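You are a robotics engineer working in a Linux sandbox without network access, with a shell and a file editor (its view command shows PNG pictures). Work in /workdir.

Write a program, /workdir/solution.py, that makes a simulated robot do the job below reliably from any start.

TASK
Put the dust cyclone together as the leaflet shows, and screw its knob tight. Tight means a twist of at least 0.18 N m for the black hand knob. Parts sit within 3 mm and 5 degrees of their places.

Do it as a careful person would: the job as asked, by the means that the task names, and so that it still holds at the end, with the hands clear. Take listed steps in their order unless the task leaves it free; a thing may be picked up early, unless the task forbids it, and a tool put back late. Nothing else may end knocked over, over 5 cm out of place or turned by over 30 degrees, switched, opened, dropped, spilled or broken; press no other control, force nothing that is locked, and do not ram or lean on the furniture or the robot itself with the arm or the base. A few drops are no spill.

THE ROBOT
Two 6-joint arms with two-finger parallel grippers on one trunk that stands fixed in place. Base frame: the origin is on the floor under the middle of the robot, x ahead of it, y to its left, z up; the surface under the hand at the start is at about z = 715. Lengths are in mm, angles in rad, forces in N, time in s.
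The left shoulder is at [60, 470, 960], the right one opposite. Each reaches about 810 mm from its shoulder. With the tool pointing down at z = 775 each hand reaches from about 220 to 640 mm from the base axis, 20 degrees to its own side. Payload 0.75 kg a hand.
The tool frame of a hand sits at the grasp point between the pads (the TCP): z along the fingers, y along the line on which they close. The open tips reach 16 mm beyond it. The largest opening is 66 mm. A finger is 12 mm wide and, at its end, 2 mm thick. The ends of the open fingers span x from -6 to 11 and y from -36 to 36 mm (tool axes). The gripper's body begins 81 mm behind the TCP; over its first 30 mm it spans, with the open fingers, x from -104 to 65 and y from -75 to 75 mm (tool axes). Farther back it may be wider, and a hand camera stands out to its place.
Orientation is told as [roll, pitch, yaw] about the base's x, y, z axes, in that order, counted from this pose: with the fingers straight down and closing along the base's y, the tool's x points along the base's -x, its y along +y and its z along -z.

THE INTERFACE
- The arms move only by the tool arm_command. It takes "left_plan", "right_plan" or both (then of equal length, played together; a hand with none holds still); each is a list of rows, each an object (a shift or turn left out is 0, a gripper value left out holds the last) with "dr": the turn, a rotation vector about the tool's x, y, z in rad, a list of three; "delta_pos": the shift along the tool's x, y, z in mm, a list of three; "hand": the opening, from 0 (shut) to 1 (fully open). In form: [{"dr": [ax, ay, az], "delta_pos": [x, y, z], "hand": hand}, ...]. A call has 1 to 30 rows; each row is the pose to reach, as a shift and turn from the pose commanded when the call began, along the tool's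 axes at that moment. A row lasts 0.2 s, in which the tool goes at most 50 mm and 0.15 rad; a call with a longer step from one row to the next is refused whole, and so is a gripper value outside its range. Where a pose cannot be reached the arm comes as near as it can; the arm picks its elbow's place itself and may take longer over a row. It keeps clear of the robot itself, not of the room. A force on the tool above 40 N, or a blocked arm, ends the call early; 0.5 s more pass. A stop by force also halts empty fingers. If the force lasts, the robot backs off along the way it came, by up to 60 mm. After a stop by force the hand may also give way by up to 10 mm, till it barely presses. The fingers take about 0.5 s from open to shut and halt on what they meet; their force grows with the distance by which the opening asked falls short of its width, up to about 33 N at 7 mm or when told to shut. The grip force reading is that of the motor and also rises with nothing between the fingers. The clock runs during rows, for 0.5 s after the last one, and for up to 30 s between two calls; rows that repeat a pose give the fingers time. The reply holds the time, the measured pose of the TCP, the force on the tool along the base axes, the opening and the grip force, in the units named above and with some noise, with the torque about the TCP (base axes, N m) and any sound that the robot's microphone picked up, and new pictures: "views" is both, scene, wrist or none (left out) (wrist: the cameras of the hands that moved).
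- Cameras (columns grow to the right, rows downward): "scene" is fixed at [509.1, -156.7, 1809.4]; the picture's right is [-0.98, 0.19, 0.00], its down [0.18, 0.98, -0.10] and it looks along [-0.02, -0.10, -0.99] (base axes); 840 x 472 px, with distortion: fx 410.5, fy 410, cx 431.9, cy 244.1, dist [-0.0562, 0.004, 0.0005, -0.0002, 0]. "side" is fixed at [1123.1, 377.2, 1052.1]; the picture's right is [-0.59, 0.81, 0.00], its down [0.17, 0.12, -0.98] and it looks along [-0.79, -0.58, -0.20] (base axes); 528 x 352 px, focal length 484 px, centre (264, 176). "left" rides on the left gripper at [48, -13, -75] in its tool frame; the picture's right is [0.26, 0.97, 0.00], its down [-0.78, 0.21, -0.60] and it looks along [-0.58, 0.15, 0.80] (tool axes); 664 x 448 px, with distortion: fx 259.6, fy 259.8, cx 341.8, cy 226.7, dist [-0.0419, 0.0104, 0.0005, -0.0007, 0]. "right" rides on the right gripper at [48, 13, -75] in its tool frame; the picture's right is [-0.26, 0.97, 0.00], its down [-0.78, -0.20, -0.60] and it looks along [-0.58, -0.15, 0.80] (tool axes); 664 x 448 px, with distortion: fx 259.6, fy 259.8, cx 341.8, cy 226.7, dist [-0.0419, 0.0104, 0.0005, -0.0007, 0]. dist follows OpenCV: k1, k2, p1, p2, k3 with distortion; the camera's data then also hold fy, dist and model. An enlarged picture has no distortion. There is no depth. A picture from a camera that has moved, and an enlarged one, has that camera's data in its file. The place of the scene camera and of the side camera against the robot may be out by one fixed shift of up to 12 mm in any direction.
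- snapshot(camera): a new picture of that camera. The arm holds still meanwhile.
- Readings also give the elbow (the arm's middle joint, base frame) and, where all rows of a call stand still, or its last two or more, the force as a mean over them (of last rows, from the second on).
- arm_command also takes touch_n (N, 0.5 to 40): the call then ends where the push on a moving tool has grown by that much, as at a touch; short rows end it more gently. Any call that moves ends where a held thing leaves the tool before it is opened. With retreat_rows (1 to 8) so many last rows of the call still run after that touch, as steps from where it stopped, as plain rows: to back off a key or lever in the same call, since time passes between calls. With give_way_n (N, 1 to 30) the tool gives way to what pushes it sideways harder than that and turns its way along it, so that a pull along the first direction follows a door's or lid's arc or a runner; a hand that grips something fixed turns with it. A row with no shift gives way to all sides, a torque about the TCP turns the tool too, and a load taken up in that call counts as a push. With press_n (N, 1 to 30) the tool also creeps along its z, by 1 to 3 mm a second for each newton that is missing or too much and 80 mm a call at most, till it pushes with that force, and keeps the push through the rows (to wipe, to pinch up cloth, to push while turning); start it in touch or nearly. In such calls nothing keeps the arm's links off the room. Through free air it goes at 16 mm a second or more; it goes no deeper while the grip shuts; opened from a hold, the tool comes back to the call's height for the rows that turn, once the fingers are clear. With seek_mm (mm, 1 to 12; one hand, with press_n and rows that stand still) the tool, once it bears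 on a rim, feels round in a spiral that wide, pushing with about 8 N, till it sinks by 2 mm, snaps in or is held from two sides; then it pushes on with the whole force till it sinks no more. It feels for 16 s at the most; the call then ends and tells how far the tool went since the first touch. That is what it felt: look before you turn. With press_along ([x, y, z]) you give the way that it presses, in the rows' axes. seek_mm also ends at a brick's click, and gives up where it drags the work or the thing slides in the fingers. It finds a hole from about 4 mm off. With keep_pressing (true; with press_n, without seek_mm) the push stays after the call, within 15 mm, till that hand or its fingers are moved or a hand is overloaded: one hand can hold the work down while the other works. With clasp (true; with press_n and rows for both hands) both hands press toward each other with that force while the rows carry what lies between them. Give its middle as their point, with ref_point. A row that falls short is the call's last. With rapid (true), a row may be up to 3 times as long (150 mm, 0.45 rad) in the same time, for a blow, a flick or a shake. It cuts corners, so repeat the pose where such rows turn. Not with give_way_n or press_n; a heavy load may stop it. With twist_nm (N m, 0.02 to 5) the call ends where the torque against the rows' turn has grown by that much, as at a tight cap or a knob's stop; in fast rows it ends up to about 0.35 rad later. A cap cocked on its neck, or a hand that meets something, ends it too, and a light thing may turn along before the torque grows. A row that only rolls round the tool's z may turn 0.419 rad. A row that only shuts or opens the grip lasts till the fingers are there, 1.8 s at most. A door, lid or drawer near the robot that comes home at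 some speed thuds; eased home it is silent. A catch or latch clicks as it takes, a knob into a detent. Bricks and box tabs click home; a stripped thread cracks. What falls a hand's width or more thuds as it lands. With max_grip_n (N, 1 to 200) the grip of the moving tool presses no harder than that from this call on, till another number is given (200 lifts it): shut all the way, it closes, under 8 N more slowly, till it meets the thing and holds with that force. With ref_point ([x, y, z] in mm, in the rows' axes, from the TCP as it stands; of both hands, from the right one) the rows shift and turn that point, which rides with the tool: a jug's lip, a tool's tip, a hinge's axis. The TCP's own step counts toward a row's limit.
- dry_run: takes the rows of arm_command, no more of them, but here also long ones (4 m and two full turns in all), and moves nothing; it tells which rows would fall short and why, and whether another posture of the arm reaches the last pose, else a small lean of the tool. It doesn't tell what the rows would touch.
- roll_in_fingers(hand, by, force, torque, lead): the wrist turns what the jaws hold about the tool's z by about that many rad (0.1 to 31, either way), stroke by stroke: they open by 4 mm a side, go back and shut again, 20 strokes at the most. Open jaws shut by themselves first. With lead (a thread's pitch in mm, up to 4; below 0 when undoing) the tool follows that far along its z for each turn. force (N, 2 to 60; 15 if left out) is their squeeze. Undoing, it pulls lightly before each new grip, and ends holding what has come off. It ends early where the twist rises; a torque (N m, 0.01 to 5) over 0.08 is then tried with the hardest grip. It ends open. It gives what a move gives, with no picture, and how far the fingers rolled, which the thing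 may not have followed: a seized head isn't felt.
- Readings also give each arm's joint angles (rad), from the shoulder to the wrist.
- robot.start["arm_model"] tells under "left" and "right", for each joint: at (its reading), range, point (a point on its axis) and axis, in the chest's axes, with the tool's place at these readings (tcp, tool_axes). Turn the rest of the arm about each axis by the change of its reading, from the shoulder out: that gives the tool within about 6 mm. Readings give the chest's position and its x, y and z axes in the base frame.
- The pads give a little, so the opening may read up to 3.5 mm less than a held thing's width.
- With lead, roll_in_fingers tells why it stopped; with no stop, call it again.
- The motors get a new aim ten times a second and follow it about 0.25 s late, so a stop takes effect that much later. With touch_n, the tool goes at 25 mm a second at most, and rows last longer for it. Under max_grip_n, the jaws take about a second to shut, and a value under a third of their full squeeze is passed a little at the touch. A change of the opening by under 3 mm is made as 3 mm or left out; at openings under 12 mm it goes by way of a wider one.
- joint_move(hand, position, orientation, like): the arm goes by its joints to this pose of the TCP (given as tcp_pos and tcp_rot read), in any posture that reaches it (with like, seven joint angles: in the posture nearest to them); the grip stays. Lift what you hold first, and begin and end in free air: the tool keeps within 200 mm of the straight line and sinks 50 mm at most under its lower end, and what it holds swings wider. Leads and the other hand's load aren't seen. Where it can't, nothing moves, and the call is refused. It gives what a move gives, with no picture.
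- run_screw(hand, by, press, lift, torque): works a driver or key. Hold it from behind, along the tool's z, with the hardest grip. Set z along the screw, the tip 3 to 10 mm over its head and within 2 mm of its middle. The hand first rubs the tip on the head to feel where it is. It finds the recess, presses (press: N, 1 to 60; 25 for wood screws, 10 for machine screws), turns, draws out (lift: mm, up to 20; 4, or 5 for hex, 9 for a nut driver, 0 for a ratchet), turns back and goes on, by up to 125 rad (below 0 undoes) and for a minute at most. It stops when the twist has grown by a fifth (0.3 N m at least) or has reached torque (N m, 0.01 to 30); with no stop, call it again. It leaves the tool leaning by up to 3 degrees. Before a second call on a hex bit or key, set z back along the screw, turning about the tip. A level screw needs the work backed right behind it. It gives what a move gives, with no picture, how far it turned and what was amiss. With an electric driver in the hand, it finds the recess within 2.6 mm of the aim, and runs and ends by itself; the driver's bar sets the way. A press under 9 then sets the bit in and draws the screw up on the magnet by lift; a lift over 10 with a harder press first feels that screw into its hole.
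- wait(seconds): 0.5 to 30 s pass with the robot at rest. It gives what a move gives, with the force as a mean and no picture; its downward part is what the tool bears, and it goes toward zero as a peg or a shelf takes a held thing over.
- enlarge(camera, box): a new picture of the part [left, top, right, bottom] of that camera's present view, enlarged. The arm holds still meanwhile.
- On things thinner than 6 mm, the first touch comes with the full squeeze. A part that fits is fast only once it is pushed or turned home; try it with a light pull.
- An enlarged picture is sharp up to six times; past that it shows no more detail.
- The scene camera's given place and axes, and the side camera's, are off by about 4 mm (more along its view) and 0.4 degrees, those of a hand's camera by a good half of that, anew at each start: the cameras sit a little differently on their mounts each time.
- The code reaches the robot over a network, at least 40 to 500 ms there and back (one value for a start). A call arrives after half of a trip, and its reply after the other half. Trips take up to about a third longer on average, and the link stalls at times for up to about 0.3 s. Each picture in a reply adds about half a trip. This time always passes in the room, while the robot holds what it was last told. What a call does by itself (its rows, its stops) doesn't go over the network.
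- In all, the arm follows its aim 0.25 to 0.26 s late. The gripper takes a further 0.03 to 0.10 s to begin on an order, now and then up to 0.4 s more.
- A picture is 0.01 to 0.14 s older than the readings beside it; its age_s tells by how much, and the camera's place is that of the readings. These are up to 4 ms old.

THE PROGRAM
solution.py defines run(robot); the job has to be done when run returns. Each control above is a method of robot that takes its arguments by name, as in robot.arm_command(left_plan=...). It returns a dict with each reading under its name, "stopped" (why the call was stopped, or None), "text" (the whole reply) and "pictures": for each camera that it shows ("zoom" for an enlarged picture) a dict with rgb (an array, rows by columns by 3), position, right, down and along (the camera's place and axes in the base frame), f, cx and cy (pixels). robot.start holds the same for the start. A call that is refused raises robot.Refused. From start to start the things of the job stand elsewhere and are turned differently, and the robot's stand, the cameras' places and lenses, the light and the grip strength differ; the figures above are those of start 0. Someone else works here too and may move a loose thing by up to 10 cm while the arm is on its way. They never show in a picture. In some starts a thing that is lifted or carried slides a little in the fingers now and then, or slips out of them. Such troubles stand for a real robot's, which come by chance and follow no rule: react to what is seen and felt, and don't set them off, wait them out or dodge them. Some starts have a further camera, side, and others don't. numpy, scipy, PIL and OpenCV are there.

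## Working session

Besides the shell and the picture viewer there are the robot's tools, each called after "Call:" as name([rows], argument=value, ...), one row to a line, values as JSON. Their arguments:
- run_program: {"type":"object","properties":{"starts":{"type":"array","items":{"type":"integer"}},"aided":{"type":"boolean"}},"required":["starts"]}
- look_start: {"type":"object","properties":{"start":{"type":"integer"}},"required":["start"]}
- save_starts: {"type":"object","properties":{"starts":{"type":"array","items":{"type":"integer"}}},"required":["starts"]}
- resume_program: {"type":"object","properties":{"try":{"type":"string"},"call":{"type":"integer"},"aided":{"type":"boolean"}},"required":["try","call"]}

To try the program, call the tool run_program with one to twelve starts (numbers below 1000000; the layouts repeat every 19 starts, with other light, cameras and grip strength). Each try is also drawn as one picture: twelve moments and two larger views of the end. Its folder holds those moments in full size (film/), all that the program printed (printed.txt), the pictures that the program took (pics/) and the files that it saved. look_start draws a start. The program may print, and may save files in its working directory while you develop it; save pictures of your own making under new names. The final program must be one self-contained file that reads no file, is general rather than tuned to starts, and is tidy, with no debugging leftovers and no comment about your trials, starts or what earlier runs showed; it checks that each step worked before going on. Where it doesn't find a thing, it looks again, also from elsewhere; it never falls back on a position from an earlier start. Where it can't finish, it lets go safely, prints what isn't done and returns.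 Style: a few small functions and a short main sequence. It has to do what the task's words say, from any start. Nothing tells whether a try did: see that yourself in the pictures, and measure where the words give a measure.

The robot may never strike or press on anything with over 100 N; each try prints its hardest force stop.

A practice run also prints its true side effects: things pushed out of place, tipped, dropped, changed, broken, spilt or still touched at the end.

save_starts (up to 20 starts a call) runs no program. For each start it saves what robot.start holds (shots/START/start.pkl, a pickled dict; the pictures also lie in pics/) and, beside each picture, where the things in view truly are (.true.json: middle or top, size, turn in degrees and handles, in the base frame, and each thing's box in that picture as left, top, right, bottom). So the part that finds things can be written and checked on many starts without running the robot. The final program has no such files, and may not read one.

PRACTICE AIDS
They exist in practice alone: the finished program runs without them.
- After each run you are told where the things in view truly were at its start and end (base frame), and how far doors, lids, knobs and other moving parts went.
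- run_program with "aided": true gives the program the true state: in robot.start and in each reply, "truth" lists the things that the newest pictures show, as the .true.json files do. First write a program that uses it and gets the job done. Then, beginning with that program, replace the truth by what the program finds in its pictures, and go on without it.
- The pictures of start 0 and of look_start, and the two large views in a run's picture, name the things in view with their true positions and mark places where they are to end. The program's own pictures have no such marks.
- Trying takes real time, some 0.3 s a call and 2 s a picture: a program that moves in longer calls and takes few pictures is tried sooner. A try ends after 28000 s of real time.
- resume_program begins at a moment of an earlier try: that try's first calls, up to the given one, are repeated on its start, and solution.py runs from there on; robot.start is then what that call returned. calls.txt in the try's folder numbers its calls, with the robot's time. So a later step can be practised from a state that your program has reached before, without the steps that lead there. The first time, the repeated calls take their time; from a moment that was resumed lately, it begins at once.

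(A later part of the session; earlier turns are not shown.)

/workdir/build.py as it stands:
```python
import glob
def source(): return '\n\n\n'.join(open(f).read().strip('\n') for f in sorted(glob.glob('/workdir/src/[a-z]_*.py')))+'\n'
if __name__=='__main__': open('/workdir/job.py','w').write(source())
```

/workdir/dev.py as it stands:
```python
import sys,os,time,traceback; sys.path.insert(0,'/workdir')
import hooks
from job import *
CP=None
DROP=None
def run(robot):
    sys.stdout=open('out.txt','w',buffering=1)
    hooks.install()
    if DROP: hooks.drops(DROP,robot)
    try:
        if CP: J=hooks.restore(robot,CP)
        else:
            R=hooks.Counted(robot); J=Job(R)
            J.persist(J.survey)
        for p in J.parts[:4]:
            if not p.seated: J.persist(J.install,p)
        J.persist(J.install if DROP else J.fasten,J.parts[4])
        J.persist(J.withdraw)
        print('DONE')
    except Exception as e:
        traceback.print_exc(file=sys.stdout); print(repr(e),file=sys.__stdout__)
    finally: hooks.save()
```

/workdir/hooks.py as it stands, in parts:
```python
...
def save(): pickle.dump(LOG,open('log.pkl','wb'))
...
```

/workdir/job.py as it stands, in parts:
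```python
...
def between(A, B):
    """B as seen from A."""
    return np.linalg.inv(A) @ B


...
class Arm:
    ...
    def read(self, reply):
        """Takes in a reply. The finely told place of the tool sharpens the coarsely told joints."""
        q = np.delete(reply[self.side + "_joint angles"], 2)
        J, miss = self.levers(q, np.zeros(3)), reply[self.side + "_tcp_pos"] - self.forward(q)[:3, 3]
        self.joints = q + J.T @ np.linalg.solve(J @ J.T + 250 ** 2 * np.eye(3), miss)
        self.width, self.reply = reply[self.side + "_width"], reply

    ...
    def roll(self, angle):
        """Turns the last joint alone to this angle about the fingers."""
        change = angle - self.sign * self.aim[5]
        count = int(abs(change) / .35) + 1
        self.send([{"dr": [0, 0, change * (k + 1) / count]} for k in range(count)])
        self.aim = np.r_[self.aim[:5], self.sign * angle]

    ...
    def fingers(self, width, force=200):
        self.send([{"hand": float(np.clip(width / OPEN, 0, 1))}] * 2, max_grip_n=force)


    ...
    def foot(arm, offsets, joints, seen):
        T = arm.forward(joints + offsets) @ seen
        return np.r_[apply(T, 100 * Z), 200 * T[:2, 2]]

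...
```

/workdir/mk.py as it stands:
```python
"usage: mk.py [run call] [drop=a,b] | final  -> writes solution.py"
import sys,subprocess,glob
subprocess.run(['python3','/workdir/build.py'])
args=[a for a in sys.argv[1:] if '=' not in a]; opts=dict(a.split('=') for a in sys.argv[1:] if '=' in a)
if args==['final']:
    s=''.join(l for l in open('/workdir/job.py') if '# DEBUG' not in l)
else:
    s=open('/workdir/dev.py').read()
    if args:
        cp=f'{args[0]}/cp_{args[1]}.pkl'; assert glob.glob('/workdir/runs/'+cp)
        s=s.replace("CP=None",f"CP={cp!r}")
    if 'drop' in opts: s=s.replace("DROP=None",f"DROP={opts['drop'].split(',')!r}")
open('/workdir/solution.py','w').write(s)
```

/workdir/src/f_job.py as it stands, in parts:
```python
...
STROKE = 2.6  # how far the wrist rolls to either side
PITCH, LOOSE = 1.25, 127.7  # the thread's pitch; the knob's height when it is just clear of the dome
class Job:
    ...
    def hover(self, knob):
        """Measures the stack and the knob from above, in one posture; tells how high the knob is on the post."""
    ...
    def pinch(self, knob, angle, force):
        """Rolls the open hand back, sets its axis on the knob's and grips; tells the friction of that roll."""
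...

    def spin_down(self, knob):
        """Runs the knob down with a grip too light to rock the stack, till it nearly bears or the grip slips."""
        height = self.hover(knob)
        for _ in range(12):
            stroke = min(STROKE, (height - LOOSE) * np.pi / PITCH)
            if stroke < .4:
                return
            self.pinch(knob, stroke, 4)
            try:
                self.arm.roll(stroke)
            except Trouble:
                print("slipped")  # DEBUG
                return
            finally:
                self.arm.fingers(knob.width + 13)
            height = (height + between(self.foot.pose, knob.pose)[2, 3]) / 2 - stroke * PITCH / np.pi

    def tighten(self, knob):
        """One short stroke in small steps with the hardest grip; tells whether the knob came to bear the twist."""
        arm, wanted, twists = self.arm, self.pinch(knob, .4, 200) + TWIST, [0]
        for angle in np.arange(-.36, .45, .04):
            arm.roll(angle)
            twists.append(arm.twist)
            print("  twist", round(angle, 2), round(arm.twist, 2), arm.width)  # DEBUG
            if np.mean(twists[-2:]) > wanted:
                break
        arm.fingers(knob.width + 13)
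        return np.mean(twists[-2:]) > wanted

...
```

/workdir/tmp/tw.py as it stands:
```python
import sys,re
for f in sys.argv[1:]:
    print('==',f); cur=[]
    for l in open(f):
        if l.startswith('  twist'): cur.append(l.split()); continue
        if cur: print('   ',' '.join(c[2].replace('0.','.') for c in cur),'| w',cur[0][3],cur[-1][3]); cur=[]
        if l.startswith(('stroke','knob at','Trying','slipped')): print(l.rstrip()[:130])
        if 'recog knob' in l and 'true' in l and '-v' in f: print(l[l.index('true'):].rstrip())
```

```bash
cd /workdir; rm -rf src_old6; cp -r src src_old6; python3 - <<'EOF'
p='/workdir/src/f_job.py'; s=open(p).read()
a=s.index('    def spin_down(self, knob):'); b=s.index('    def tighten(self, knob):')
s=s[:a]+'''    def spin_down(self, knob):
        """Runs the knob down with a grip too light to rock the stack, till it nearly bears."""
        arm, height = self.arm, self.hover(knob)
        for _ in range(14):
            stroke = min(STROKE, (height - LOOSE) * np.pi / PITCH)
            if stroke < .4:
                return
            self.pinch(knob, stroke, 4)
            with contextlib.suppress(Trouble):  # so light a grip may slip, which only cuts the stroke short
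                arm.roll(stroke)
            if arm.reply["stopped"]: print("slipped", arm.sign * arm.aim[5], arm.reply["stopped"])  # DEBUG
            turns = (stroke + arm.sign * arm.aim[5]) / (2 * np.pi)
            arm.fingers(knob.width + 13)
            height = (height + between(self.foot.pose, knob.pose)[2, 3]) / 2 - turns * PITCH

'''+s[b:]
open(p,'w').write(s)
EOF
python3 mk.py; ls runs/037_start96/cp_* ; grep CHECKPOINT runs/037_start96/out.txt | tail -4; python3 tmp/tw.py runs/037_start96/out.txt | head -9; grep -n "fingers (0, 4)" runs/037_start96/out.txt runs/043_start408/out.txt | cut -c1-90
```

```text
runs/037_start96/cp_0.pkl
runs/037_start96/cp_136.pkl
runs/037_start96/cp_138.pkl
runs/037_start96/cp_147.pkl
runs/037_start96/cp_190.pkl
runs/037_start96/cp_193.pkl
runs/037_start96/cp_230.pkl
runs/037_start96/cp_232.pkl
runs/037_start96/cp_271.pkl
runs/037_start96/cp_274.pkl
runs/037_start96/cp_319.pkl
runs/037_start96/cp_713.pkl
runs/037_start96/cp_714.pkl
runs/037_start96/cp_95.pkl
CHECKPOINT  call 274 t 417.4
CHECKPOINT  call 319 t 481.2
CHECKPOINT  call 713 t 883.5
CHECKPOINT  call 714 t 887.2
== runs/037_start96/out.txt
Trying again: the filter is no longer where it was.
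knob at [  0.7   0.6 134.5] 0.0
stroke 2.6 [ -2.3   1.4 134.7] 0.4 lean 0.3 in tool [-0.4 -0.6 18.4] 0.1
stroke 2.6 [ -1.4   1.2 135.1] 0.3 lean 0.4 in tool [-1.4 -0.7 21.4] 0.09
stroke 2.6 [ -1.4   0.9 133.9] 0.4 lean 0.1 in tool [-0.6  0.2 23.1] 0.06
stroke 2.6 [ -0.4  -1.1 132.8] 0.4 lean 0.3 in tool [ 2.4 -0.2 21.1] 0.05
stroke 2.6 [  0.   -3.4 132. ] 0.3 lean 0.1 in tool [ 0.8 -0.1 21.8] 0.1
stroke 2.6 [ -0.1  -3.6 130.6] 0.5 lean 0.5 in tool [-0.6  1.8 22.1] 0.1
runs/037_start96/out.txt:215:  fingers (0, 4) 33.3 3.2 t 496.7
runs/037_start96/out.txt:220:  fingers (0, 4) 32.8 3.7 t 510.4
runs/037_start96/out.txt:225:  fingers (0, 4) 33.1 3.2 t 525.4
runs/037_start96/out.txt:228:  fingers (0, 4) 33.3 3.2 t 537.0
runs/037_start96/out.txt:233:  fingers (0, 4) 33.9 2.7 t 550.2
runs/037_start96/out.txt:241:  fingers (0, 4) 33.6 3.9 t 569.4
runs/037_start96/out.txt:246:  fingers (0, 4) 33.6 3.5 t 584.2
runs/043_start408/out.txt:235:  fingers (0, 4) 33.1 4.9 t 631.8
runs/043_start408/out.txt:240:  fingers (0, 4) 33.1 5.2 t 646.5
runs/043_start408/out.txt:248:  fingers (0, 4) 33.5 4.5 t 671.3
runs/043_start408/out.txt:256:  fingers (0, 4) 33.5 5.2 t 696.2
runs/043_start408/out.txt:261:  fingers (0, 4) 33.0 4.9 t 713.6
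runs/043_start408/out.txt:264:  fingers (0, 4) 33.3 5.1 t 726.5
runs/043_start408/out.txt:267:  fingers (0, 4) 33.8 3.2 t 738.1
runs/043_start408/out.txt:274:  fingers (0, 4) 33.7 4.8 t 754.1
```

```bash
cd /workdir; python3 mk.py 037_start96 319
```

```text
(no output)
```

Call:
resume_program(try="037_start96", call=319, aided=true)

```text
start 96: the program ran to its end; ended at 732 s after 222 calls; force stops 0; side effects: none; picture: runs/045_start96/film.png
truly, at the start (base frame, mm): orange cone middle [406.0, 209.0, 749.0], turned -123.0 degrees; pleated filter middle [308.0, 223.0, 753.0], turned -71.0 degrees; mesh sleeve middle [345.0, -80.0, 753.0], turned -90.0 degrees; clear dome middle [339.0, -182.0, 774.0], turned 110.0 degrees; black hand knob middle [489.0, 196.0, 737.0], turned 155.0 degrees; cyclone foot middle [404.0, 30.0, 797.0], turned -90.0 degrees; grey job board middle [385.0, 30.0, 729.0], turned -90.0 degrees; grit crumb by the sockets middle [632.0, 285.0, 718.0], turned -58.0 degrees; grit crumb by the sockets middle [637.0, 262.0, 718.0], turned -30.0 degrees; grit crumb by the sockets middle [639.0, 240.0, 717.0], turned -29.0 degrees; grit crumb by the sockets middle [639.0, 223.0, 718.0], turned 22.0 degrees; grit crumb by the sockets middle [636.0, 194.0, 717.0], turned 55.0 degrees; grit crumb by the sockets middle [633.0, 172.0, 718.0], turned -122.0 degrees; steel parts dish middle [700.0, 275.0, 723.0], turned 94.0 degrees; black hand vacuum plug middle [595.0, 0.0, 734.0], turned -25.0 degrees
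truly, at the end (base frame, mm): orange cone middle [425.0, 24.0, 755.0], turned 175.0 degrees; pleated filter middle [425.0, 24.0, 803.0], turned -72.0 degrees; mesh sleeve middle [425.0, 24.0, 803.0], turned -84.0 degrees; clear dome middle [425.0, 24.0, 808.0], turned -158.0 degrees; black hand knob middle [425.0, 24.0, 866.0], turned 82.0 degrees; cyclone leaflet middle [389.0, -515.0, 848.0], turned -91.0 degrees; hand vacuum cord middle [576.0, -275.0, 721.0]; yellow desk fan middle [748.0, -502.0, 862.0], turned 89.0 degrees; hand vacuum switch middle [761.0, -300.0, 864.0], turned to -11.0 degrees (shut -11.0, open 11.0); grit crumb by the sockets middle [632.0, 285.0, 718.0], turned -58.0 degrees; silver hand vacuum middle [684.0, -293.0, 797.0], turned 85.0 degrees; fan rotor middle [764.0, -502.0, 870.0], turned to -0.0 degrees (shut 0.0, open 360.0)
truly, parts that move: fan rotor turns from 0 (shut) to 360 (open) degrees: -0 at the start, -0 to -0 on the way, -0 at the end; hand vacuum switch turns from -11 (shut) to 11 (open) degrees: -11 at the start, -11 to -11 on the way, -11 at the end
```

```bash
cd /workdir; python3 tmp/tw.py runs/045_start96/out.txt; tail -2 runs/045_start96/out.txt; uptime
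```

```text
== runs/045_start96/out.txt
knob at [  0.8   0.5 134.2] 0.0
stroke 2.6 [ -1.6   1.8 134.7] 0.3 lean 0.6 in tool [-1.9  0.9 21.5] 0.12
stroke 2.6 [ -1.1  -4.4 133.8] 0.4 lean 0.2 in tool [ 1.5 -0.8 19.8] 0.08
slipped 1.89 stopped in row 14 (left hand): the held thing left the tool; the commanded pose is now the measured one
stroke 2.6 [ -1.   -4.1 133. ] 0.4 lean 0.4 in tool [-0.   1.6 22.6] 0.1
stroke 2.6 [ -1.6  -5.6 132.1] 0.5 lean 0.4 in tool [ 1.   0.4 22.9] 0.04
stroke 2.6 [ -1.9  -6.  131. ] 0.4 lean 0.6 in tool [ 1.1  1.  22.9] 0.05
stroke 2.6 [ -1.6  -5.5 130.1] 0.4 lean 0.1 in tool [ 1.4  0.8 18.5] 0.12
stroke 2.6 [ -1.7  -5.7 128.7] 0.3 lean 0.4 in tool [-0.4  1.1 16.9] 0.11
stroke 0.4 [  1.1  -6.9 127.8] 0.3 lean 0.1 in tool [-0.2 -0.7 22.4] 0.06
    .09 .1 .12 .13 .11 .1 .13 .14 .09 .14 .13 .15 .15 .13 .12 .14 .16 .11 .13 .15 .14 | w 33.1 33.1
stroke 0.4 [  1.9  -6.5 127.7] 0.5 lean 0.2 in tool [-0.4  0.  20.4] 0.08
    .13 .16 .11 .12 .1 .12 .12 .14 .13 .13 .14 .09 .12 .11 .12 .11 .13 .13 .13 .08 .11 | w 32.2 32.2
stroke 0.4 [  2.9  -5.6 127.6] 0.3 lean 0.3 in tool [-2.3 -1.2 20.1] 0.05
    .14 .14 .14 .14 .14 .11 .14 .13 .13 .11 .11 .08 .11 .12 .13 .12 .1 .1 .13 .1 .14 | w 32.5 32.5
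stroke 0.4 [  3.2  -5.4 127.6] 0.8 lean 0.3 in tool [-1.9 -0.8 17.7] 0.11
    .14 .16 .14 .17 .17 .1 .12 .11 .16 .13 .1 .09 .11 .14 .14 .12 .13 .13 .13 .16 .14 | w 32.2 32.2
stroke 0.4 [  4.8  -6.9 127.2] 0.7 lean 0.1 in tool [-1.3 -0.7 21.5] 0.06
    .09 .09 .11 .11 .12 .12 .12 .12 .11 .11 .12 .1 .13 .14 .17 .13 .16 .21 .2 .24 .23 | w 32.5 32.2
stroke 0.4 [  4.5  -6.8 127.3] 1.0 lean 0.2 in tool [-2.7 -0.  17.5] 0.08
    .21 .23 .19 .21 .31 .34 .35 .35 .37 | w 32.5 31.9
knob at [  0.6  -0.5 126.7] 0.0
  move left to [ 390.2  380.  1070. ] within 30 miss [-3.3  4.4  0.2] calls 1 t 732.4
DONE
 13:12:07 up 18:00,  0 users,  load average: 0.07, 0.02, 0.00
```

```bash
cd /workdir; python3 mk.py final; diff tmp/final_v1.py solution.py; awk 'length>120{print FILENAME": "FNR}' solution.py; python3 -c "import solution"; cp solution.py tmp/final_v2.py
```

```text
1005,1007c1005,1007
<         """Runs the knob down with a grip too light to rock the stack, till it nearly bears or the grip slips."""
<         height = self.hover(knob)
<         for _ in range(12):
---
>         """Runs the knob down with a grip too light to rock the stack, till it nearly bears."""
>         arm, height = self.arm, self.hover(knob)
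>         for _ in range(14):
1012,1018c1012,1016
<             try:
<                 self.arm.roll(stroke)
<             except Trouble:
<                 return
<             finally:
<                 self.arm.fingers(knob.width + 13)
<             height = (height + between(self.foot.pose, knob.pose)[2, 3]) / 2 - stroke * PITCH / np.pi
---
>             with contextlib.suppress(Trouble):  # so light a grip may slip, which only cuts the stroke short
>                 arm.roll(stroke)
>             turns = (stroke + arm.sign * arm.aim[5]) / (2 * np.pi)
>             arm.fingers(knob.width + 13)
>             height = (height + between(self.foot.pose, knob.pose)[2, 3]) / 2 - turns * PITCH
```

Call:
run_program(starts=[712,713,714,715,716,717,718,719,720,721,722,723])

```text
start 712: the program ran to its end; ended at 660 s after 460 calls; force stops 0; side effects: none; picture: runs/046_start712/film.png
truly, at the start (base frame, mm): orange cone middle [493.0, 276.0, 737.0], turned 127.0 degrees; pleated filter middle [409.0, 101.0, 753.0], turned -160.0 degrees; mesh sleeve middle [369.0, -189.0, 753.0], turned -115.0 degrees; clear dome middle [490.0, -147.0, 774.0], turned 12.0 degrees; black hand knob middle [536.0, 223.0, 737.0], turned 8.0 degrees; cyclone foot middle [454.0, -20.0, 797.0], turned -90.0 degrees; grey job board middle [435.0, -20.0, 729.0], turned -90.0 degrees
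truly, at the end (base frame, mm): orange cone middle [472.0, -26.0, 755.0], turned -152.0 degrees; pleated filter middle [473.0, -26.0, 803.0], turned 155.0 degrees; mesh sleeve middle [472.0, -25.0, 803.0], turned -36.0 degrees; clear dome middle [473.0, -26.0, 808.0], turned 43.0 degrees; black hand knob middle [473.0, -26.0, 866.0], turned -91.0 degrees; cyclone leaflet middle [436.0, -537.0, 848.0], turned -93.0 degrees; hand vacuum cord middle [626.0, -325.0, 721.0]
Trying again: the cone is no longer where it was.
The cyclone is put together and its knob is tight.

start 713: the program ran to its end; ended at 608 s after 438 calls; force stops 0; side effects: none; picture: runs/046_start713/film.png
truly, at the start (base frame, mm): orange cone middle [482.0, 106.0, 749.0], turned 20.0 degrees; pleated filter middle [356.0, 99.0, 753.0], turned -122.0 degrees; mesh sleeve middle [330.0, -275.0, 753.0], turned 129.0 degrees; clear dome middle [450.0, -278.0, 774.0], turned -178.0 degrees; black hand knob middle [480.0, -27.0, 737.0], turned -16.0 degrees; cyclone foot middle [404.0, -120.0, 797.0], turned -90.0 degrees; grey job board middle [385.0, -120.0, 729.0], turned -90.0 degrees; black hand vacuum plug middle [595.0, -150.0, 734.0], turned -25.0 degrees; hand vacuum cord middle [576.0, -425.0, 721.0]; cyclone leaflet middle [407.0, -628.0, 848.0], turned -91.0 degrees
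truly, at the end (base frame, mm): orange cone middle [421.0, -125.0, 755.0], turned -59.0 degrees; pleated filter middle [421.0, -126.0, 803.0], turned 176.0 degrees; mesh sleeve middle [421.0, -126.0, 803.0], turned 134.0 degrees; clear dome middle [421.0, -125.0, 808.0], turned -163.0 degrees; black hand knob middle [422.0, -125.0, 866.0], turned 7.0 degrees; cyclone leaflet middle [407.0, -628.0, 848.0], turned -91.0 degrees; hand vacuum cord middle [576.0, -425.0, 721.0]; cyclone foot middle [402.0, -124.0, 797.0], turned -95.0 degrees; hand vacuum switch middle [761.0, -450.0, 864.0], turned to -11.0 degrees (shut -11.0, open 11.0); silver hand vacuum middle [684.0, -443.0, 797.0], turned 85.0 degrees; grey job board middle [385.0, -120.0, 729.0], turned -90.0 degrees
truly, parts that move: dust cup release button slides from 0 (shut) to 3 (open) mm: -0 at the start, -0 to -0 on the way, -0 at the end; hand vacuum switch turns from -11 (shut) to 11 (open) degrees: -11 at the start, -11 to -11 on the way, -11 at the end
The cyclone is put together and its knob is tight.

start 714: the program ran to its end; ended at 731 s after 540 calls; force stops 0; side effects: none; picture: runs/046_start714/film.png
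truly, at the start (base frame, mm): orange cone middle [505.0, 83.0, 744.0], turned 15.0 degrees; pleated filter middle [395.0, 233.0, 753.0], turned 135.0 degrees; mesh sleeve middle [345.0, -197.0, 753.0], turned -127.0 degrees; clear dome middle [461.0, -136.0, 774.0], turned -93.0 degrees; black hand knob middle [471.0, 164.0, 737.0], turned 17.0 degrees; cyclone foot middle [404.0, -20.0, 797.0], turned -90.0 degrees; grey job board middle [385.0, -20.0, 729.0], turned -90.0 degrees; black hand vacuum plug middle [595.0, -50.0, 734.0], turned -25.0 degrees
truly, at the end (base frame, mm): orange cone middle [425.0, -27.0, 755.0], turned 5.0 degrees; pleated filter middle [425.0, -26.0, 803.0], turned 40.0 degrees; mesh sleeve middle [426.0, -26.0, 803.0], turned -54.0 degrees; clear dome middle [425.0, -26.0, 808.0], turned -81.0 degrees; black hand knob middle [426.0, -26.0, 866.0], turned 2.0 degrees; cyclone leaflet middle [374.0, -550.0, 848.0], turned -89.0 degrees; hand vacuum cord middle [576.0, -325.0, 721.0]; hand vacuum switch middle [761.0, -350.0, 864.0], turned to -11.0 degrees (shut -11.0, open 11.0); silver hand vacuum middle [684.0, -343.0, 797.0], turned 85.0 degrees; yellow desk fan middle [748.0, -551.0, 862.0], turned 90.0 degrees; dust cup release button middle [762.0, -324.0, 826.0], slid to -0.0 (shut 0.0, open 3.0)
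truly, parts that move: hand vacuum switch turns from -11 (shut) to 11 (open) degrees: -11 at the start, -11 to -11 on the way, -11 at the end; dust cup release button slides from 0 (shut) to 3 (open) mm: -0 at the start, -0 to -0 on the way, -0 at the end
Trying again: the knob is no longer where it was.
The cyclone is put together and its knob is tight.

start 715: the program ran to its end; ended at 805 s after 490 calls; force stops 0; side effects: none; picture: runs/046_start715/film.png
truly, at the start (base frame, mm): orange cone middle [335.0, 72.0, 749.0], turned -117.0 degrees; pleated filter middle [425.0, 111.0, 753.0], turned -56.0 degrees; mesh sleeve middle [441.0, 28.0, 753.0], turned 16.0 degrees; clear dome middle [453.0, -221.0, 774.0], turned -10.0 degrees; black hand knob middle [323.0, 185.0, 737.0], turned 76.0 degrees; cyclone foot middle [404.0, -70.0, 797.0], turned -90.0 degrees; grey job board middle [385.0, -70.0, 729.0], turned -90.0 degrees
truly, at the end (base frame, mm): orange cone middle [419.0, -75.0, 755.0], turned -136.0 degrees; pleated filter middle [420.0, -76.0, 803.0], turned -5.0 degrees; mesh sleeve middle [420.0, -76.0, 803.0], turned 67.0 degrees; clear dome middle [420.0, -76.0, 808.0], turned 0.0 degrees; black hand knob middle [420.0, -75.0, 865.0], turned 140.0 degrees; cyclone leaflet middle [400.0, -605.0, 848.0], turned -92.0 degrees; hand vacuum cord middle [576.0, -375.0, 721.0]; hand vacuum switch middle [761.0, -400.0, 864.0], turned to -11.0 degrees (shut -11.0, open 11.0); silver hand vacuum middle [684.0, -393.0, 797.0], turned 85.0 degrees; cyclone foot middle [400.0, -74.0, 797.0], turned -95.0 degrees; dust cup release button middle [762.0, -374.0, 826.0], slid to -0.0 (shut 0.0, open 3.0)
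truly, parts that move: dust cup release button slides from 0 (shut) to 3 (open) mm: -0 at the start, -0 to -0 on the way, -0 at the end; hand vacuum switch turns from -11 (shut) to 11 (open) degrees: -11 at the start, -11 to -11 on the way, -11 at the end
Trying again: the sleeve is no longer where it was.
The cyclone is put together and its knob is tight.

start 716: the program ran to its end; ended at 750 s after 551 calls; force stops 0; side effects: none; picture: runs/046_start716/film.png
truly, at the start (base frame, mm): orange cone middle [336.0, 244.0, 737.0], turned 176.0 degrees; pleated filter middle [428.0, 124.0, 753.0], turned 40.0 degrees; mesh sleeve middle [372.0, -170.0, 753.0], turned 67.0 degrees; clear dome middle [350.0, -286.0, 774.0], turned 143.0 degrees; black hand knob middle [418.0, 19.0, 737.0], turned -95.0 degrees; cyclone foot middle [354.0, -70.0, 797.0], turned -90.0 degrees; grey job board middle [335.0, -70.0, 729.0], turned -90.0 degrees; black hand vacuum plug middle [545.0, -100.0, 734.0], turned -25.0 degrees; steel parts dish middle [650.0, 175.0, 723.0], turned 94.0 degrees; hand vacuum cord middle [526.0, -375.0, 721.0]
truly, at the end (base frame, mm): orange cone middle [373.0, -75.0, 755.0], turned 80.0 degrees; pleated filter middle [373.0, -75.0, 803.0], turned -41.0 degrees; mesh sleeve middle [373.0, -74.0, 803.0], turned 75.0 degrees; clear dome middle [372.0, -75.0, 808.0], turned -175.0 degrees; black hand knob middle [372.0, -75.0, 865.0], turned -86.0 degrees; cyclone leaflet middle [332.0, -614.0, 848.0], turned -85.0 degrees; hand vacuum cord middle [526.0, -375.0, 721.0]; hand vacuum switch middle [711.0, -400.0, 864.0], turned to -11.0 degrees (shut -11.0, open 11.0); silver hand vacuum middle [634.0, -393.0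, 797.0], turned 85.0 degrees; dust cup release button middle [712.0, -374.0, 826.0], slid to -0.0 (shut 0.0, open 3.0); fan speed knob middle [770.0, -544.0, 975.0], turned to 0.0 degrees (shut 0.0, open 100.0); yellow desk fan middle [698.0, -602.0, 862.0], turned 89.0 degrees; fan rotor middle [714.0, -602.0, 870.0], turned to -0.0 degrees (shut 0.0, open 360.0); cyclone foot middle [353.0, -73.0, 797.0], turned -95.0 degrees
truly, parts that move: dust cup release button slides from 0 (shut) to 3 (open) mm: -0 at the start, -0 to -0 on the way, -0 at the end; hand vacuum switch turns from -11 (shut) to 11 (open) degrees: -11 at the start, -11 to -11 on the way, -11 at the end; fan speed knob turns from 0 (shut) to 100 (open) degrees: 0 at the start, 0 to 0 on the way, 0 at the end; fan rotor turns from 0 (shut) to 360 (open) degrees: -0 at the start, -0 to -0 on the way, -0 at the end
Trying again: the cone is no longer where it was.
The cyclone is put together and its knob is tight.

start 717: the program ran to its end; ended at 850 s after 472 calls; force stops 0; side effects: none; picture: runs/046_start717/film.png
truly, at the start (base frame, mm): orange cone middle [368.0, 148.0, 749.0], turned -78.0 degrees; pleated filter middle [507.0, 122.0, 748.0], turned 138.0 degrees; mesh sleeve middle [323.0, -214.0, 753.0], turned -166.0 degrees; clear dome middle [427.0, -293.0, 774.0], turned 14.0 degrees; black hand knob middle [401.0, 218.0, 725.0], turned -134.0 degrees; cyclone foot middle [404.0, -70.0, 797.0], turned -90.0 degrees; grey job board middle [385.0, -70.0, 729.0], turned -90.0 degrees; black hand vacuum plug middle [595.0, -100.0, 734.0], turned -25.0 degrees
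truly, at the end (base frame, mm): orange cone middle [421.0, -76.0, 755.0], turned -26.0 degrees; pleated filter middle [421.0, -75.0, 803.0], turned 88.0 degrees; mesh sleeve middle [421.0, -75.0, 803.0], turned -167.0 degrees; clear dome middle [420.0, -75.0, 808.0], turned 116.0 degrees; black hand knob middle [421.0, -75.0, 866.0], turned 60.0 degrees; cyclone leaflet middle [395.0, -583.0, 848.0], turned -87.0 degrees; hand vacuum cord middle [576.0, -375.0, 721.0]; hand vacuum switch middle [761.0, -400.0, 864.0], turned to -11.0 degrees (shut -11.0, open 11.0); silver hand vacuum middle [684.0, -393.0, 797.0], turned 85.0 degrees; dust cup release button middle [762.0, -374.0, 826.0], slid to -0.0 (shut 0.0, open 3.0); cyclone foot middle [401.0, -74.0, 797.0], turned -95.0 degrees
truly, parts that move: dust cup release button slides from 0 (shut) to 3 (open) mm: -0 at the start, -0 to -0 on the way, -0 at the end; hand vacuum switch turns from -11 (shut) to 11 (open) degrees: -11 at the start, -11 to -11 on the way, -11 at the end
The cyclone is put together and its knob is tight.

start 718: the program ran to its end; ended at 624 s after 377 calls; force stops 0; side effects: none; picture: runs/046_start718/film.png
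truly, at the start (base frame, mm): orange cone middle [281.0, 68.0, 749.0], turned -155.0 degrees; pleated filter middle [301.0, 182.0, 753.0], turned 159.0 degrees; mesh sleeve middle [363.0, -178.0, 753.0], turned -97.0 degrees; clear dome middle [289.0, -288.0, 774.0], turned -174.0 degrees; black hand knob middle [366.0, 69.0, 737.0], turned -143.0 degrees; cyclone foot middle [304.0, -70.0, 797.0], turned -90.0 degrees; black hand vacuum plug middle [495.0, -100.0, 734.0], turned -25.0 degrees; grey job board middle [285.0, -70.0, 729.0], turned -90.0 degrees; grit crumb by the sockets middle [539.0, 123.0, 718.0], turned 22.0 degrees; grit crumb by the sockets middle [539.0, 140.0, 717.0], turned -29.0 degrees; hand vacuum cord middle [476.0, -375.0, 721.0]; hand vacuum switch middle [661.0, -400.0, 864.0], turned to -11.0 degrees (shut -11.0, open 11.0); silver hand vacuum middle [584.0, -393.0, 797.0], turned 85.0 degrees; dust cup release button middle [662.0, -374.0, 826.0], slid to -0.0 (shut 0.0, open 3.0); steel parts dish middle [600.0, 175.0, 723.0], turned 94.0 degrees
truly, at the end (base frame, mm): orange cone middle [320.0, -76.0, 755.0], turned -65.0 degrees; pleated filter middle [320.0, -76.0, 803.0], turned -144.0 degrees; mesh sleeve middle [320.0, -77.0, 803.0], turned -93.0 degrees; clear dome middle [321.0, -76.0, 808.0], turned -165.0 degrees; black hand knob middle [321.0, -76.0, 866.0], turned -139.0 degrees; hand vacuum switch middle [661.0, -400.0, 864.0], turned to -11.0 degrees (shut -11.0, open 11.0); cyclone leaflet middle [282.0, -583.0, 848.0], turned -91.0 degrees; hand vacuum cord middle [476.0, -375.0, 721.0]; silver hand vacuum middle [584.0, -393.0, 797.0], turned 85.0 degrees; dust cup release button middle [662.0, -374.0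, 826.0], slid to -0.0 (shut 0.0, open 3.0); fan speed knob middle [720.0, -544.0, 975.0], turned to 0.0 degrees (shut 0.0, open 100.0); yellow desk fan middle [648.0, -601.0, 862.0], turned 90.0 degrees; fan rotor middle [664.0, -601.0, 870.0], turned to -0.0 degrees (shut 0.0, open 360.0); fan front grille middle [706.0, -602.0, 870.0], turned 90.0 degrees
truly, parts that move: hand vacuum switch turns from -11 (shut) to 11 (open) degrees: -11 at the start, -11 to -11 on the way, -11 at the end; dust cup release button slides from 0 (shut) to 3 (open) mm: -0 at the start, -0 to -0 on the way, -0 at the end; fan speed knob turns from 0 (shut) to 100 (open) degrees: 0 at the start, 0 to 0 on the way, 0 at the end; fan rotor turns from 0 (shut) to 360 (open) degrees: -0 at the start, -0 to -0 on the way, -0 at the end
The cyclone is put together and its knob is tight.

start 719: the program ran to its end; ended at 820 s after 595 calls; force stops 0; side effects: none; picture: runs/046_start719/film.png
truly, at the start (base frame, mm): orange cone middle [498.0, 42.0, 749.0], turned -21.0 degrees; pleated filter middle [420.0, 126.0, 753.0], turned 144.0 degrees; mesh sleeve middle [369.0, -290.0, 753.0], turned 28.0 degrees; clear dome middle [498.0, -251.0, 774.0], turned 104.0 degrees; black hand knob middle [559.0, 155.0, 732.0], turned -90.0 degrees; cyclone foot middle [454.0, -70.0, 797.0], turned -90.0 degrees; grey job board middle [435.0, -70.0, 729.0], turned -90.0 degrees; cyclone leaflet middle [438.0, -570.0, 848.0], turned -91.0 degrees
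truly, at the end (base frame, mm): orange cone middle [472.0, -78.0, 756.0], turned 16.0 degrees; pleated filter middle [473.0, -77.0, 804.0], turned -158.0 degrees; mesh sleeve middle [474.0, -77.0, 804.0], turned -118.0 degrees; clear dome middle [473.0, -78.0, 809.0], turned 147.0 degrees; black hand knob middle [474.0, -77.0, 866.0], turned -98.0 degrees; cyclone leaflet middle [438.0, -570.0, 848.0], turned -91.0 degrees; hand vacuum cord middle [626.0, -375.0, 721.0]
truly, parts that move: hand vacuum switch turns from -11 (shut) to 11 (open) degrees: -11 at the start, -11 to -11 on the way, -11 at the end; dust cup release button slides from 0 (shut) to 3 (open) mm: -0 at the start, -0 to -0 on the way, -0 at the end
Trying again: the right arm was stopped in row 5 (right hand): the held thing left the tool.
The cyclone is put together and its knob is tight.

start 720: the program ran to its end; ended at 726 s after 508 calls; force stops 0; side effects: none; picture: runs/046_start720/film.png
truly, at the start (base frame, mm): orange cone middle [410.0, 70.0, 749.0], turned 94.0 degrees; pleated filter middle [335.0, 213.0, 753.0], turned 10.0 degrees; mesh sleeve middle [395.0, -120.0, 753.0], turned 4.0 degrees; clear dome middle [365.0, -225.0, 774.0], turned -90.0 degrees; black hand knob middle [384.0, 135.0, 737.0], turned -119.0 degrees; cyclone foot middle [354.0, -20.0, 797.0], turned -90.0 degrees; grey job board middle [335.0, -20.0, 729.0], turned -90.0 degrees; black hand vacuum plug middle [545.0, -50.0, 734.0], turned -25.0 degrees; hand vacuum cord middle [526.0, -325.0, 721.0]
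truly, at the end (base frame, mm): orange cone middle [372.0, -26.0, 755.0], turned 101.0 degrees; pleated filter middle [372.0, -26.0, 803.0], turned -89.0 degrees; mesh sleeve middle [372.0, -27.0, 803.0], turned 5.0 degrees; clear dome middle [372.0, -26.0, 808.0], turned -86.0 degrees; black hand knob middle [372.0, -26.0, 866.0], turned -128.0 degrees; cyclone leaflet middle [342.0, -550.0, 848.0], turned -96.0 degrees; hand vacuum cord middle [526.0, -325.0, 721.0]; hand vacuum switch middle [711.0, -350.0, 864.0], turned to -11.0 degrees (shut -11.0, open 11.0); silver hand vacuum middle [634.0, -343.0, 797.0], turned 85.0 degrees; yellow desk fan middle [698.0, -552.0, 862.0], turned 89.0 degrees; fan speed knob middle [770.0, -494.0, 975.0], turned to 0.0 degrees (shut 0.0, open 100.0); dust cup release button middle [712.0, -324.0, 826.0], slid to -0.0 (shut 0.0, open 3.0); fan rotor middle [714.0, -552.0, 870.0], turned to -0.0 degrees (shut 0.0, open 360.0); fan front grille middle [755.0, -552.0, 870.0], turned 89.0 degrees
truly, parts that move: dust cup release button slides from 0 (shut) to 3 (open) mm: -0 at the start, -0 to -0 on the way, -0 at the end; hand vacuum switch turns from -11 (shut) to 11 (open) degrees: -11 at the start, -11 to -11 on the way, -11 at the end; fan speed knob turns from 0 (shut) to 100 (open) degrees: 0 at the start, 0 to 0 on the way, 0 at the end; fan rotor turns from 0 (shut) to 360 (open) degrees: -0 at the start, -0 to -0 on the way, -0 at the end
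Trying again: the dome is no longer where it was.
The cyclone is put together and its knob is tight.

start 721: the program ran to its end; ended at 695 s after 487 calls; force stops 0; side effects: none; picture: runs/046_start721/film.png
truly, at the start (base frame, mm): orange cone middle [350.0, 145.0, 749.0], turned -90.0 degrees; pleated filter middle [432.0, 288.0, 753.0], turned 69.0 degrees; mesh sleeve middle [326.0, 229.0, 753.0], turned -37.0 degrees; clear dome middle [433.0, -139.0, 774.0], turned -175.0 degrees; black hand knob middle [503.0, 98.0, 728.0], turned -172.0 degrees; cyclone foot middle [404.0, 30.0, 797.0], turned -90.0 degrees; grey job board middle [385.0, 30.0, 729.0], turned -90.0 degrees; steel parts dish middle [700.0, 275.0, 723.0], turned 94.0 degrees
truly, at the end (base frame, mm): orange cone middle [421.0, 23.0, 756.0], turned -42.0 degrees; pleated filter middle [422.0, 23.0, 804.0], turned 41.0 degrees; mesh sleeve middle [422.0, 24.0, 804.0], turned 3.0 degrees; clear dome middle [422.0, 24.0, 809.0], turned -124.0 degrees; black hand knob middle [423.0, 24.0, 866.0], turned 80.0 degrees; cyclone leaflet middle [408.0, -490.0, 848.0], turned -89.0 degrees; hand vacuum cord middle [576.0, -275.0, 721.0]; yellow desk fan middle [748.0, -502.0, 862.0], turned 89.0 degrees; hand vacuum switch middle [761.0, -300.0, 864.0], turned to -11.0 degrees (shut -11.0, open 11.0); silver hand vacuum middle [684.0, -293.0, 797.0], turned 85.0 degrees; fan rotor middle [764.0, -502.0, 870.0], turned to -0.0 degrees (shut 0.0, open 360.0)
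truly, parts that move: dust cup release button slides from 0 (shut) to 3 (open) mm: -0 at the start, -0 to -0 on the way, -0 at the end; hand vacuum switch turns from -11 (shut) to 11 (open) degrees: -11 at the start, -11 to -11 on the way, -11 at the end; fan rotor turns from 0 (shut) to 360 (open) degrees: -0 at the start, -0 to -0 on the way, -0 at the end
The cyclone is put together and its knob is tight.

start 722: the program ran to its end; ended at 754 s after 503 calls; force stops 0; side effects: none; picture: runs/046_start722/film.png
truly, at the start (base frame, mm): orange cone middle [433.0, -69.0, 749.0], turned 72.0 degrees; pleated filter middle [345.0, 125.0, 753.0], turned -142.0 degrees; mesh sleeve middle [317.0, -124.0, 753.0], turned 132.0 degrees; clear dome middle [415.0, -175.0, 774.0], turned -90.0 degrees; black hand knob middle [485.0, 173.0, 737.0], turned 76.0 degrees; cyclone foot middle [404.0, 30.0, 797.0], turned -90.0 degrees; grey job board middle [385.0, 30.0, 729.0], turned -90.0 degrees; hand vacuum cord middle [576.0, -275.0, 721.0]; cyclone leaflet middle [372.0, -509.0, 848.0], turned -90.0 degrees; black hand vacuum plug middle [595.0, 0.0, 734.0], turned -25.0 degrees; silver hand vacuum middle [684.0, -293.0, 797.0], turned 85.0 degrees; hand vacuum switch middle [761.0, -300.0, 864.0], turned to -11.0 degrees (shut -11.0, open 11.0); grit crumb by the sockets middle [633.0, 172.0, 718.0], turned -122.0 degrees; grit crumb by the sockets middle [636.0, 194.0, 717.0], turned 55.0 degrees; dust cup release button middle [762.0, -274.0, 826.0], slid to -0.0 (shut 0.0, open 3.0); grit crumb by the sockets middle [639.0, 223.0, 718.0], turned 22.0 degrees
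truly, at the end (base frame, mm): orange cone middle [425.0, 24.0, 755.0], turned 73.0 degrees; pleated filter middle [425.0, 24.0, 803.0], turned -144.0 degrees; mesh sleeve middle [425.0, 23.0, 803.0], turned 157.0 degrees; clear dome middle [424.0, 25.0, 808.0], turned -6.0 degrees; black hand knob middle [425.0, 24.0, 866.0], turned 32.0 degrees; cyclone leaflet middle [372.0, -509.0, 848.0], turned -90.0 degrees; hand vacuum cord middle [576.0, -275.0, 721.0]; yellow desk fan middle [748.0, -502.0, 862.0], turned 89.0 degrees; hand vacuum switch middle [761.0, -300.0, 864.0], turned to -11.0 degrees (shut -11.0, open 11.0); grit crumb by the sockets middle [632.0, 285.0, 718.0], turned -58.0 degrees; silver hand vacuum middle [684.0, -293.0, 797.0], turned 85.0 degrees; fan rotor middle [764.0, -502.0, 870.0], turned to -0.0 degrees (shut 0.0, open 360.0); grit crumb by the sockets middle [637.0, 262.0, 718.0], turned -30.0 degrees; fan speed knob middle [820.0, -444.0, 975.0], turned to 0.0 degrees (shut 0.0, open 100.0)
truly, parts that move: hand vacuum switch turns from -11 (shut) to 11 (open) degrees: -11 at the start, -11 to -11 on the way, -11 at the end; dust cup release button slides from 0 (shut) to 3 (open) mm: -0 at the start, -0 to -0 on the way, -0 at the end; fan rotor turns from 0 (shut) to 360 (open) degrees: -0 at the start, -0 to -0 on the way, -0 at the end; fan speed knob turns from 0 (shut) to 100 (open) degrees: 0 at the start, 0 to 0 on the way, 0 at the end
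The cyclone is put together and its knob is tight.

start 723: the program ran to its end; ended at 718 s after 577 calls; force stops 0; side effects: none; picture: runs/046_start723/film.png
truly, at the start (base frame, mm): orange cone middle [406.0, 209.0, 749.0], turned -123.0 degrees; pleated filter middle [308.0, 223.0, 753.0], turned -71.0 degrees; mesh sleeve middle [345.0, -80.0, 753.0], turned -90.0 degrees; clear dome middle [339.0, -182.0, 774.0], turned 110.0 degrees; black hand knob middle [489.0, 196.0, 737.0], turned 155.0 degrees; cyclone foot middle [404.0, 30.0, 797.0], turned -90.0 degrees; grey job board middle [385.0, 30.0, 729.0], turned -90.0 degrees; steel parts dish middle [700.0, 275.0, 723.0], turned 94.0 degrees; black hand vacuum plug middle [595.0, 0.0, 734.0], turned -25.0 degrees; hand vacuum cord middle [576.0, -275.0, 721.0]
truly, at the end (base frame, mm): orange cone middle [425.0, 21.0, 756.0], turned 162.0 degrees; pleated filter middle [427.0, 21.0, 804.0], turned -84.0 degrees; mesh sleeve middle [427.0, 21.0, 804.0], turned -89.0 degrees; clear dome middle [427.0, 21.0, 809.0], turned -178.0 degrees; black hand knob middle [428.0, 21.0, 867.0], turned 101.0 degrees; cyclone leaflet middle [389.0, -515.0, 848.0], turned -91.0 degrees; hand vacuum cord middle [576.0, -275.0, 721.0]; yellow desk fan middle [748.0, -502.0, 862.0], turned 89.0 degrees; hand vacuum switch middle [761.0, -300.0, 864.0], turned to -11.0 degrees (shut -11.0, open 11.0); silver hand vacuum middle [684.0, -293.0, 797.0], turned 85.0 degrees; fan rotor middle [764.0, -502.0, 870.0], turned to -0.0 degrees (shut 0.0, open 360.0)
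truly, parts that move: fan rotor turns from 0 (shut) to 360 (open) degrees: -0 at the start, -0 to -0 on the way, -0 at the end; hand vacuum switch turns from -11 (shut) to 11 (open) degrees: -11 at the start, -11 to -11 on the way, -11 at the end; dust cup release button slides from 0 (shut) to 3 (open) mm: -0 at the start, -0 to -0 on the way, -0 at the end
Trying again: the filter is no longer where it was.
The cyclone is put together and its knob is tight.
```

```bash
cd /workdir; cmp solution.py tmp/final_v2.py && cmp solution.py runs/046_start723/solution.py && echo same; python3 - <<'EOF'
from PIL import Image, ImageDraw
import glob
def sheet(items,W,H,cols,out):
    s=Image.new('RGB',(cols*W,-(-len(items)//cols)*H))
    for k,p in enumerate(items):
        if p is None: continue
        im=Image.open(p).convert('RGB'); im.thumbnail((W,H))
        ImageDraw.Draw(im).text((4,4),p.split('_start')[1].replace('/pics/',' '),fill=(255,255,0))
        s.paste(im,(k%cols*W,k//cols*H))
    s.save(out)
def pics(d): return sorted(glob.glob(d+'/pics/*.png'),key=lambda f:int(f.split('/')[-1].split('_')[0]))
def calls(d): return [(int(l.split()[0]),l.split()[3]) for l in open(d+'/calls.txt') if l[0].isdigit() and l.split()[3] in('enlarge','snapshot')]
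sheet([pics(d)[-2] for d in sorted(glob.glob('runs/046_start*'))],330,225,4,'tmp/a.png')
items=[]
for s in (712,714,715,716,720,723,719):
    d=f'runs/046_start{s}'; C=calls(d); P=pics(d)[-len(C):]
    # the last wide view that follows a lone enlargement after arm moves
    ks=[k for k in range(12,len(C)) if C[k][1]=='snapshot' and C[k-1][0]-C[k-2][0]>1]
    print(s,[C[k][0] for k in ks]); k=ks[0]
    items+=P[k-2:k+4]
sheet(items,250,175,6,'tmp/b.png')
EOF
```

```text
same
712 [115]
714 [305]
715 [195]
716 [130, 160]
720 [206]
723 [70, 146]
719 [287, 369]
```

View /workdir/tmp/a.png

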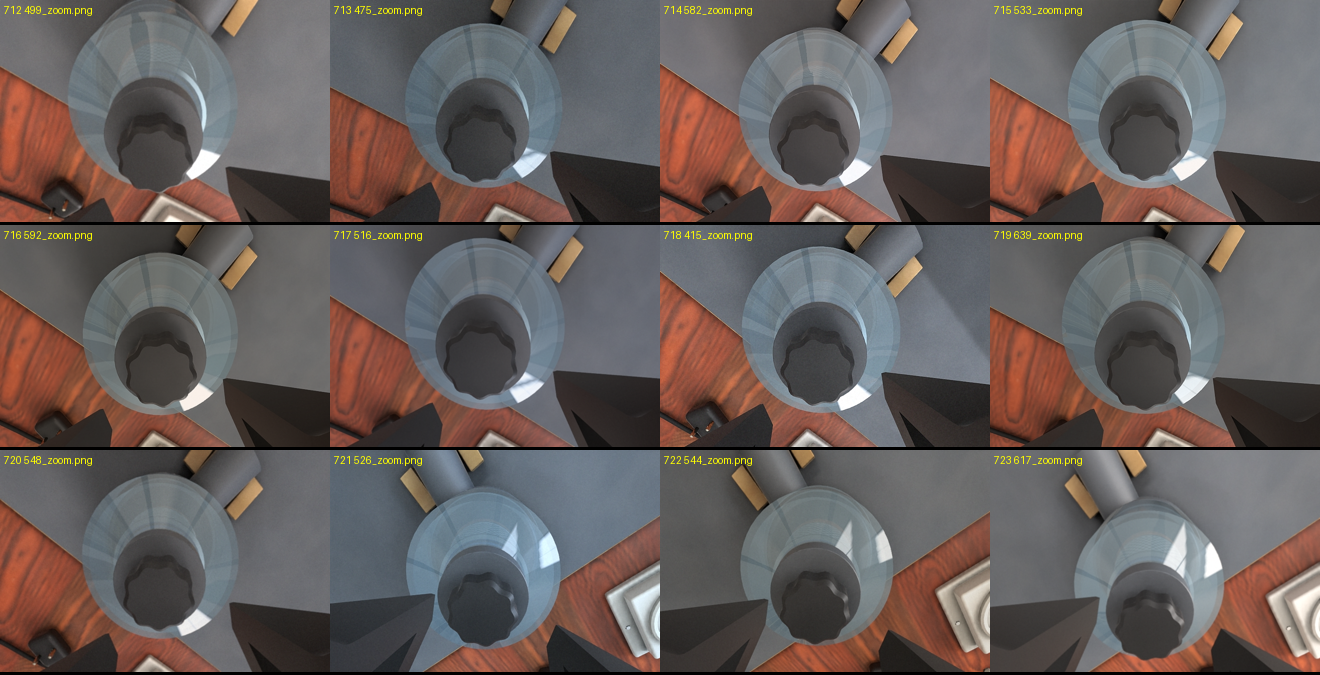

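View /workdir/tmp/b.png

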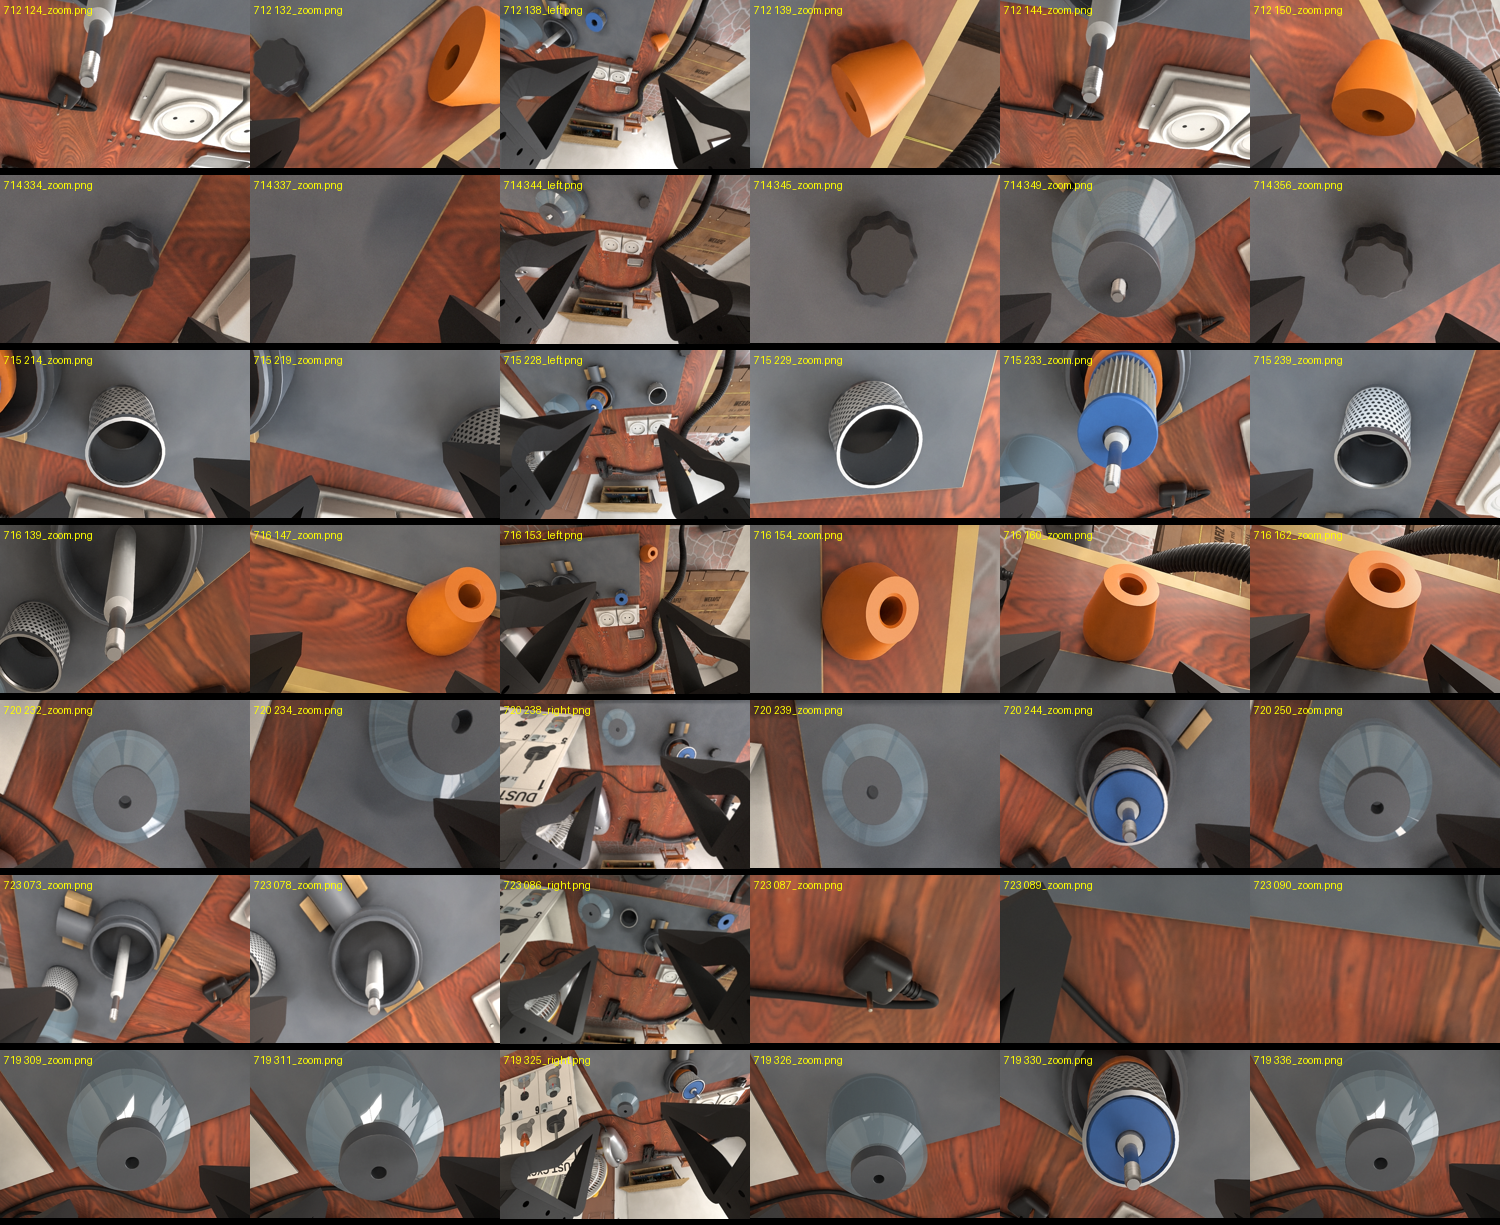

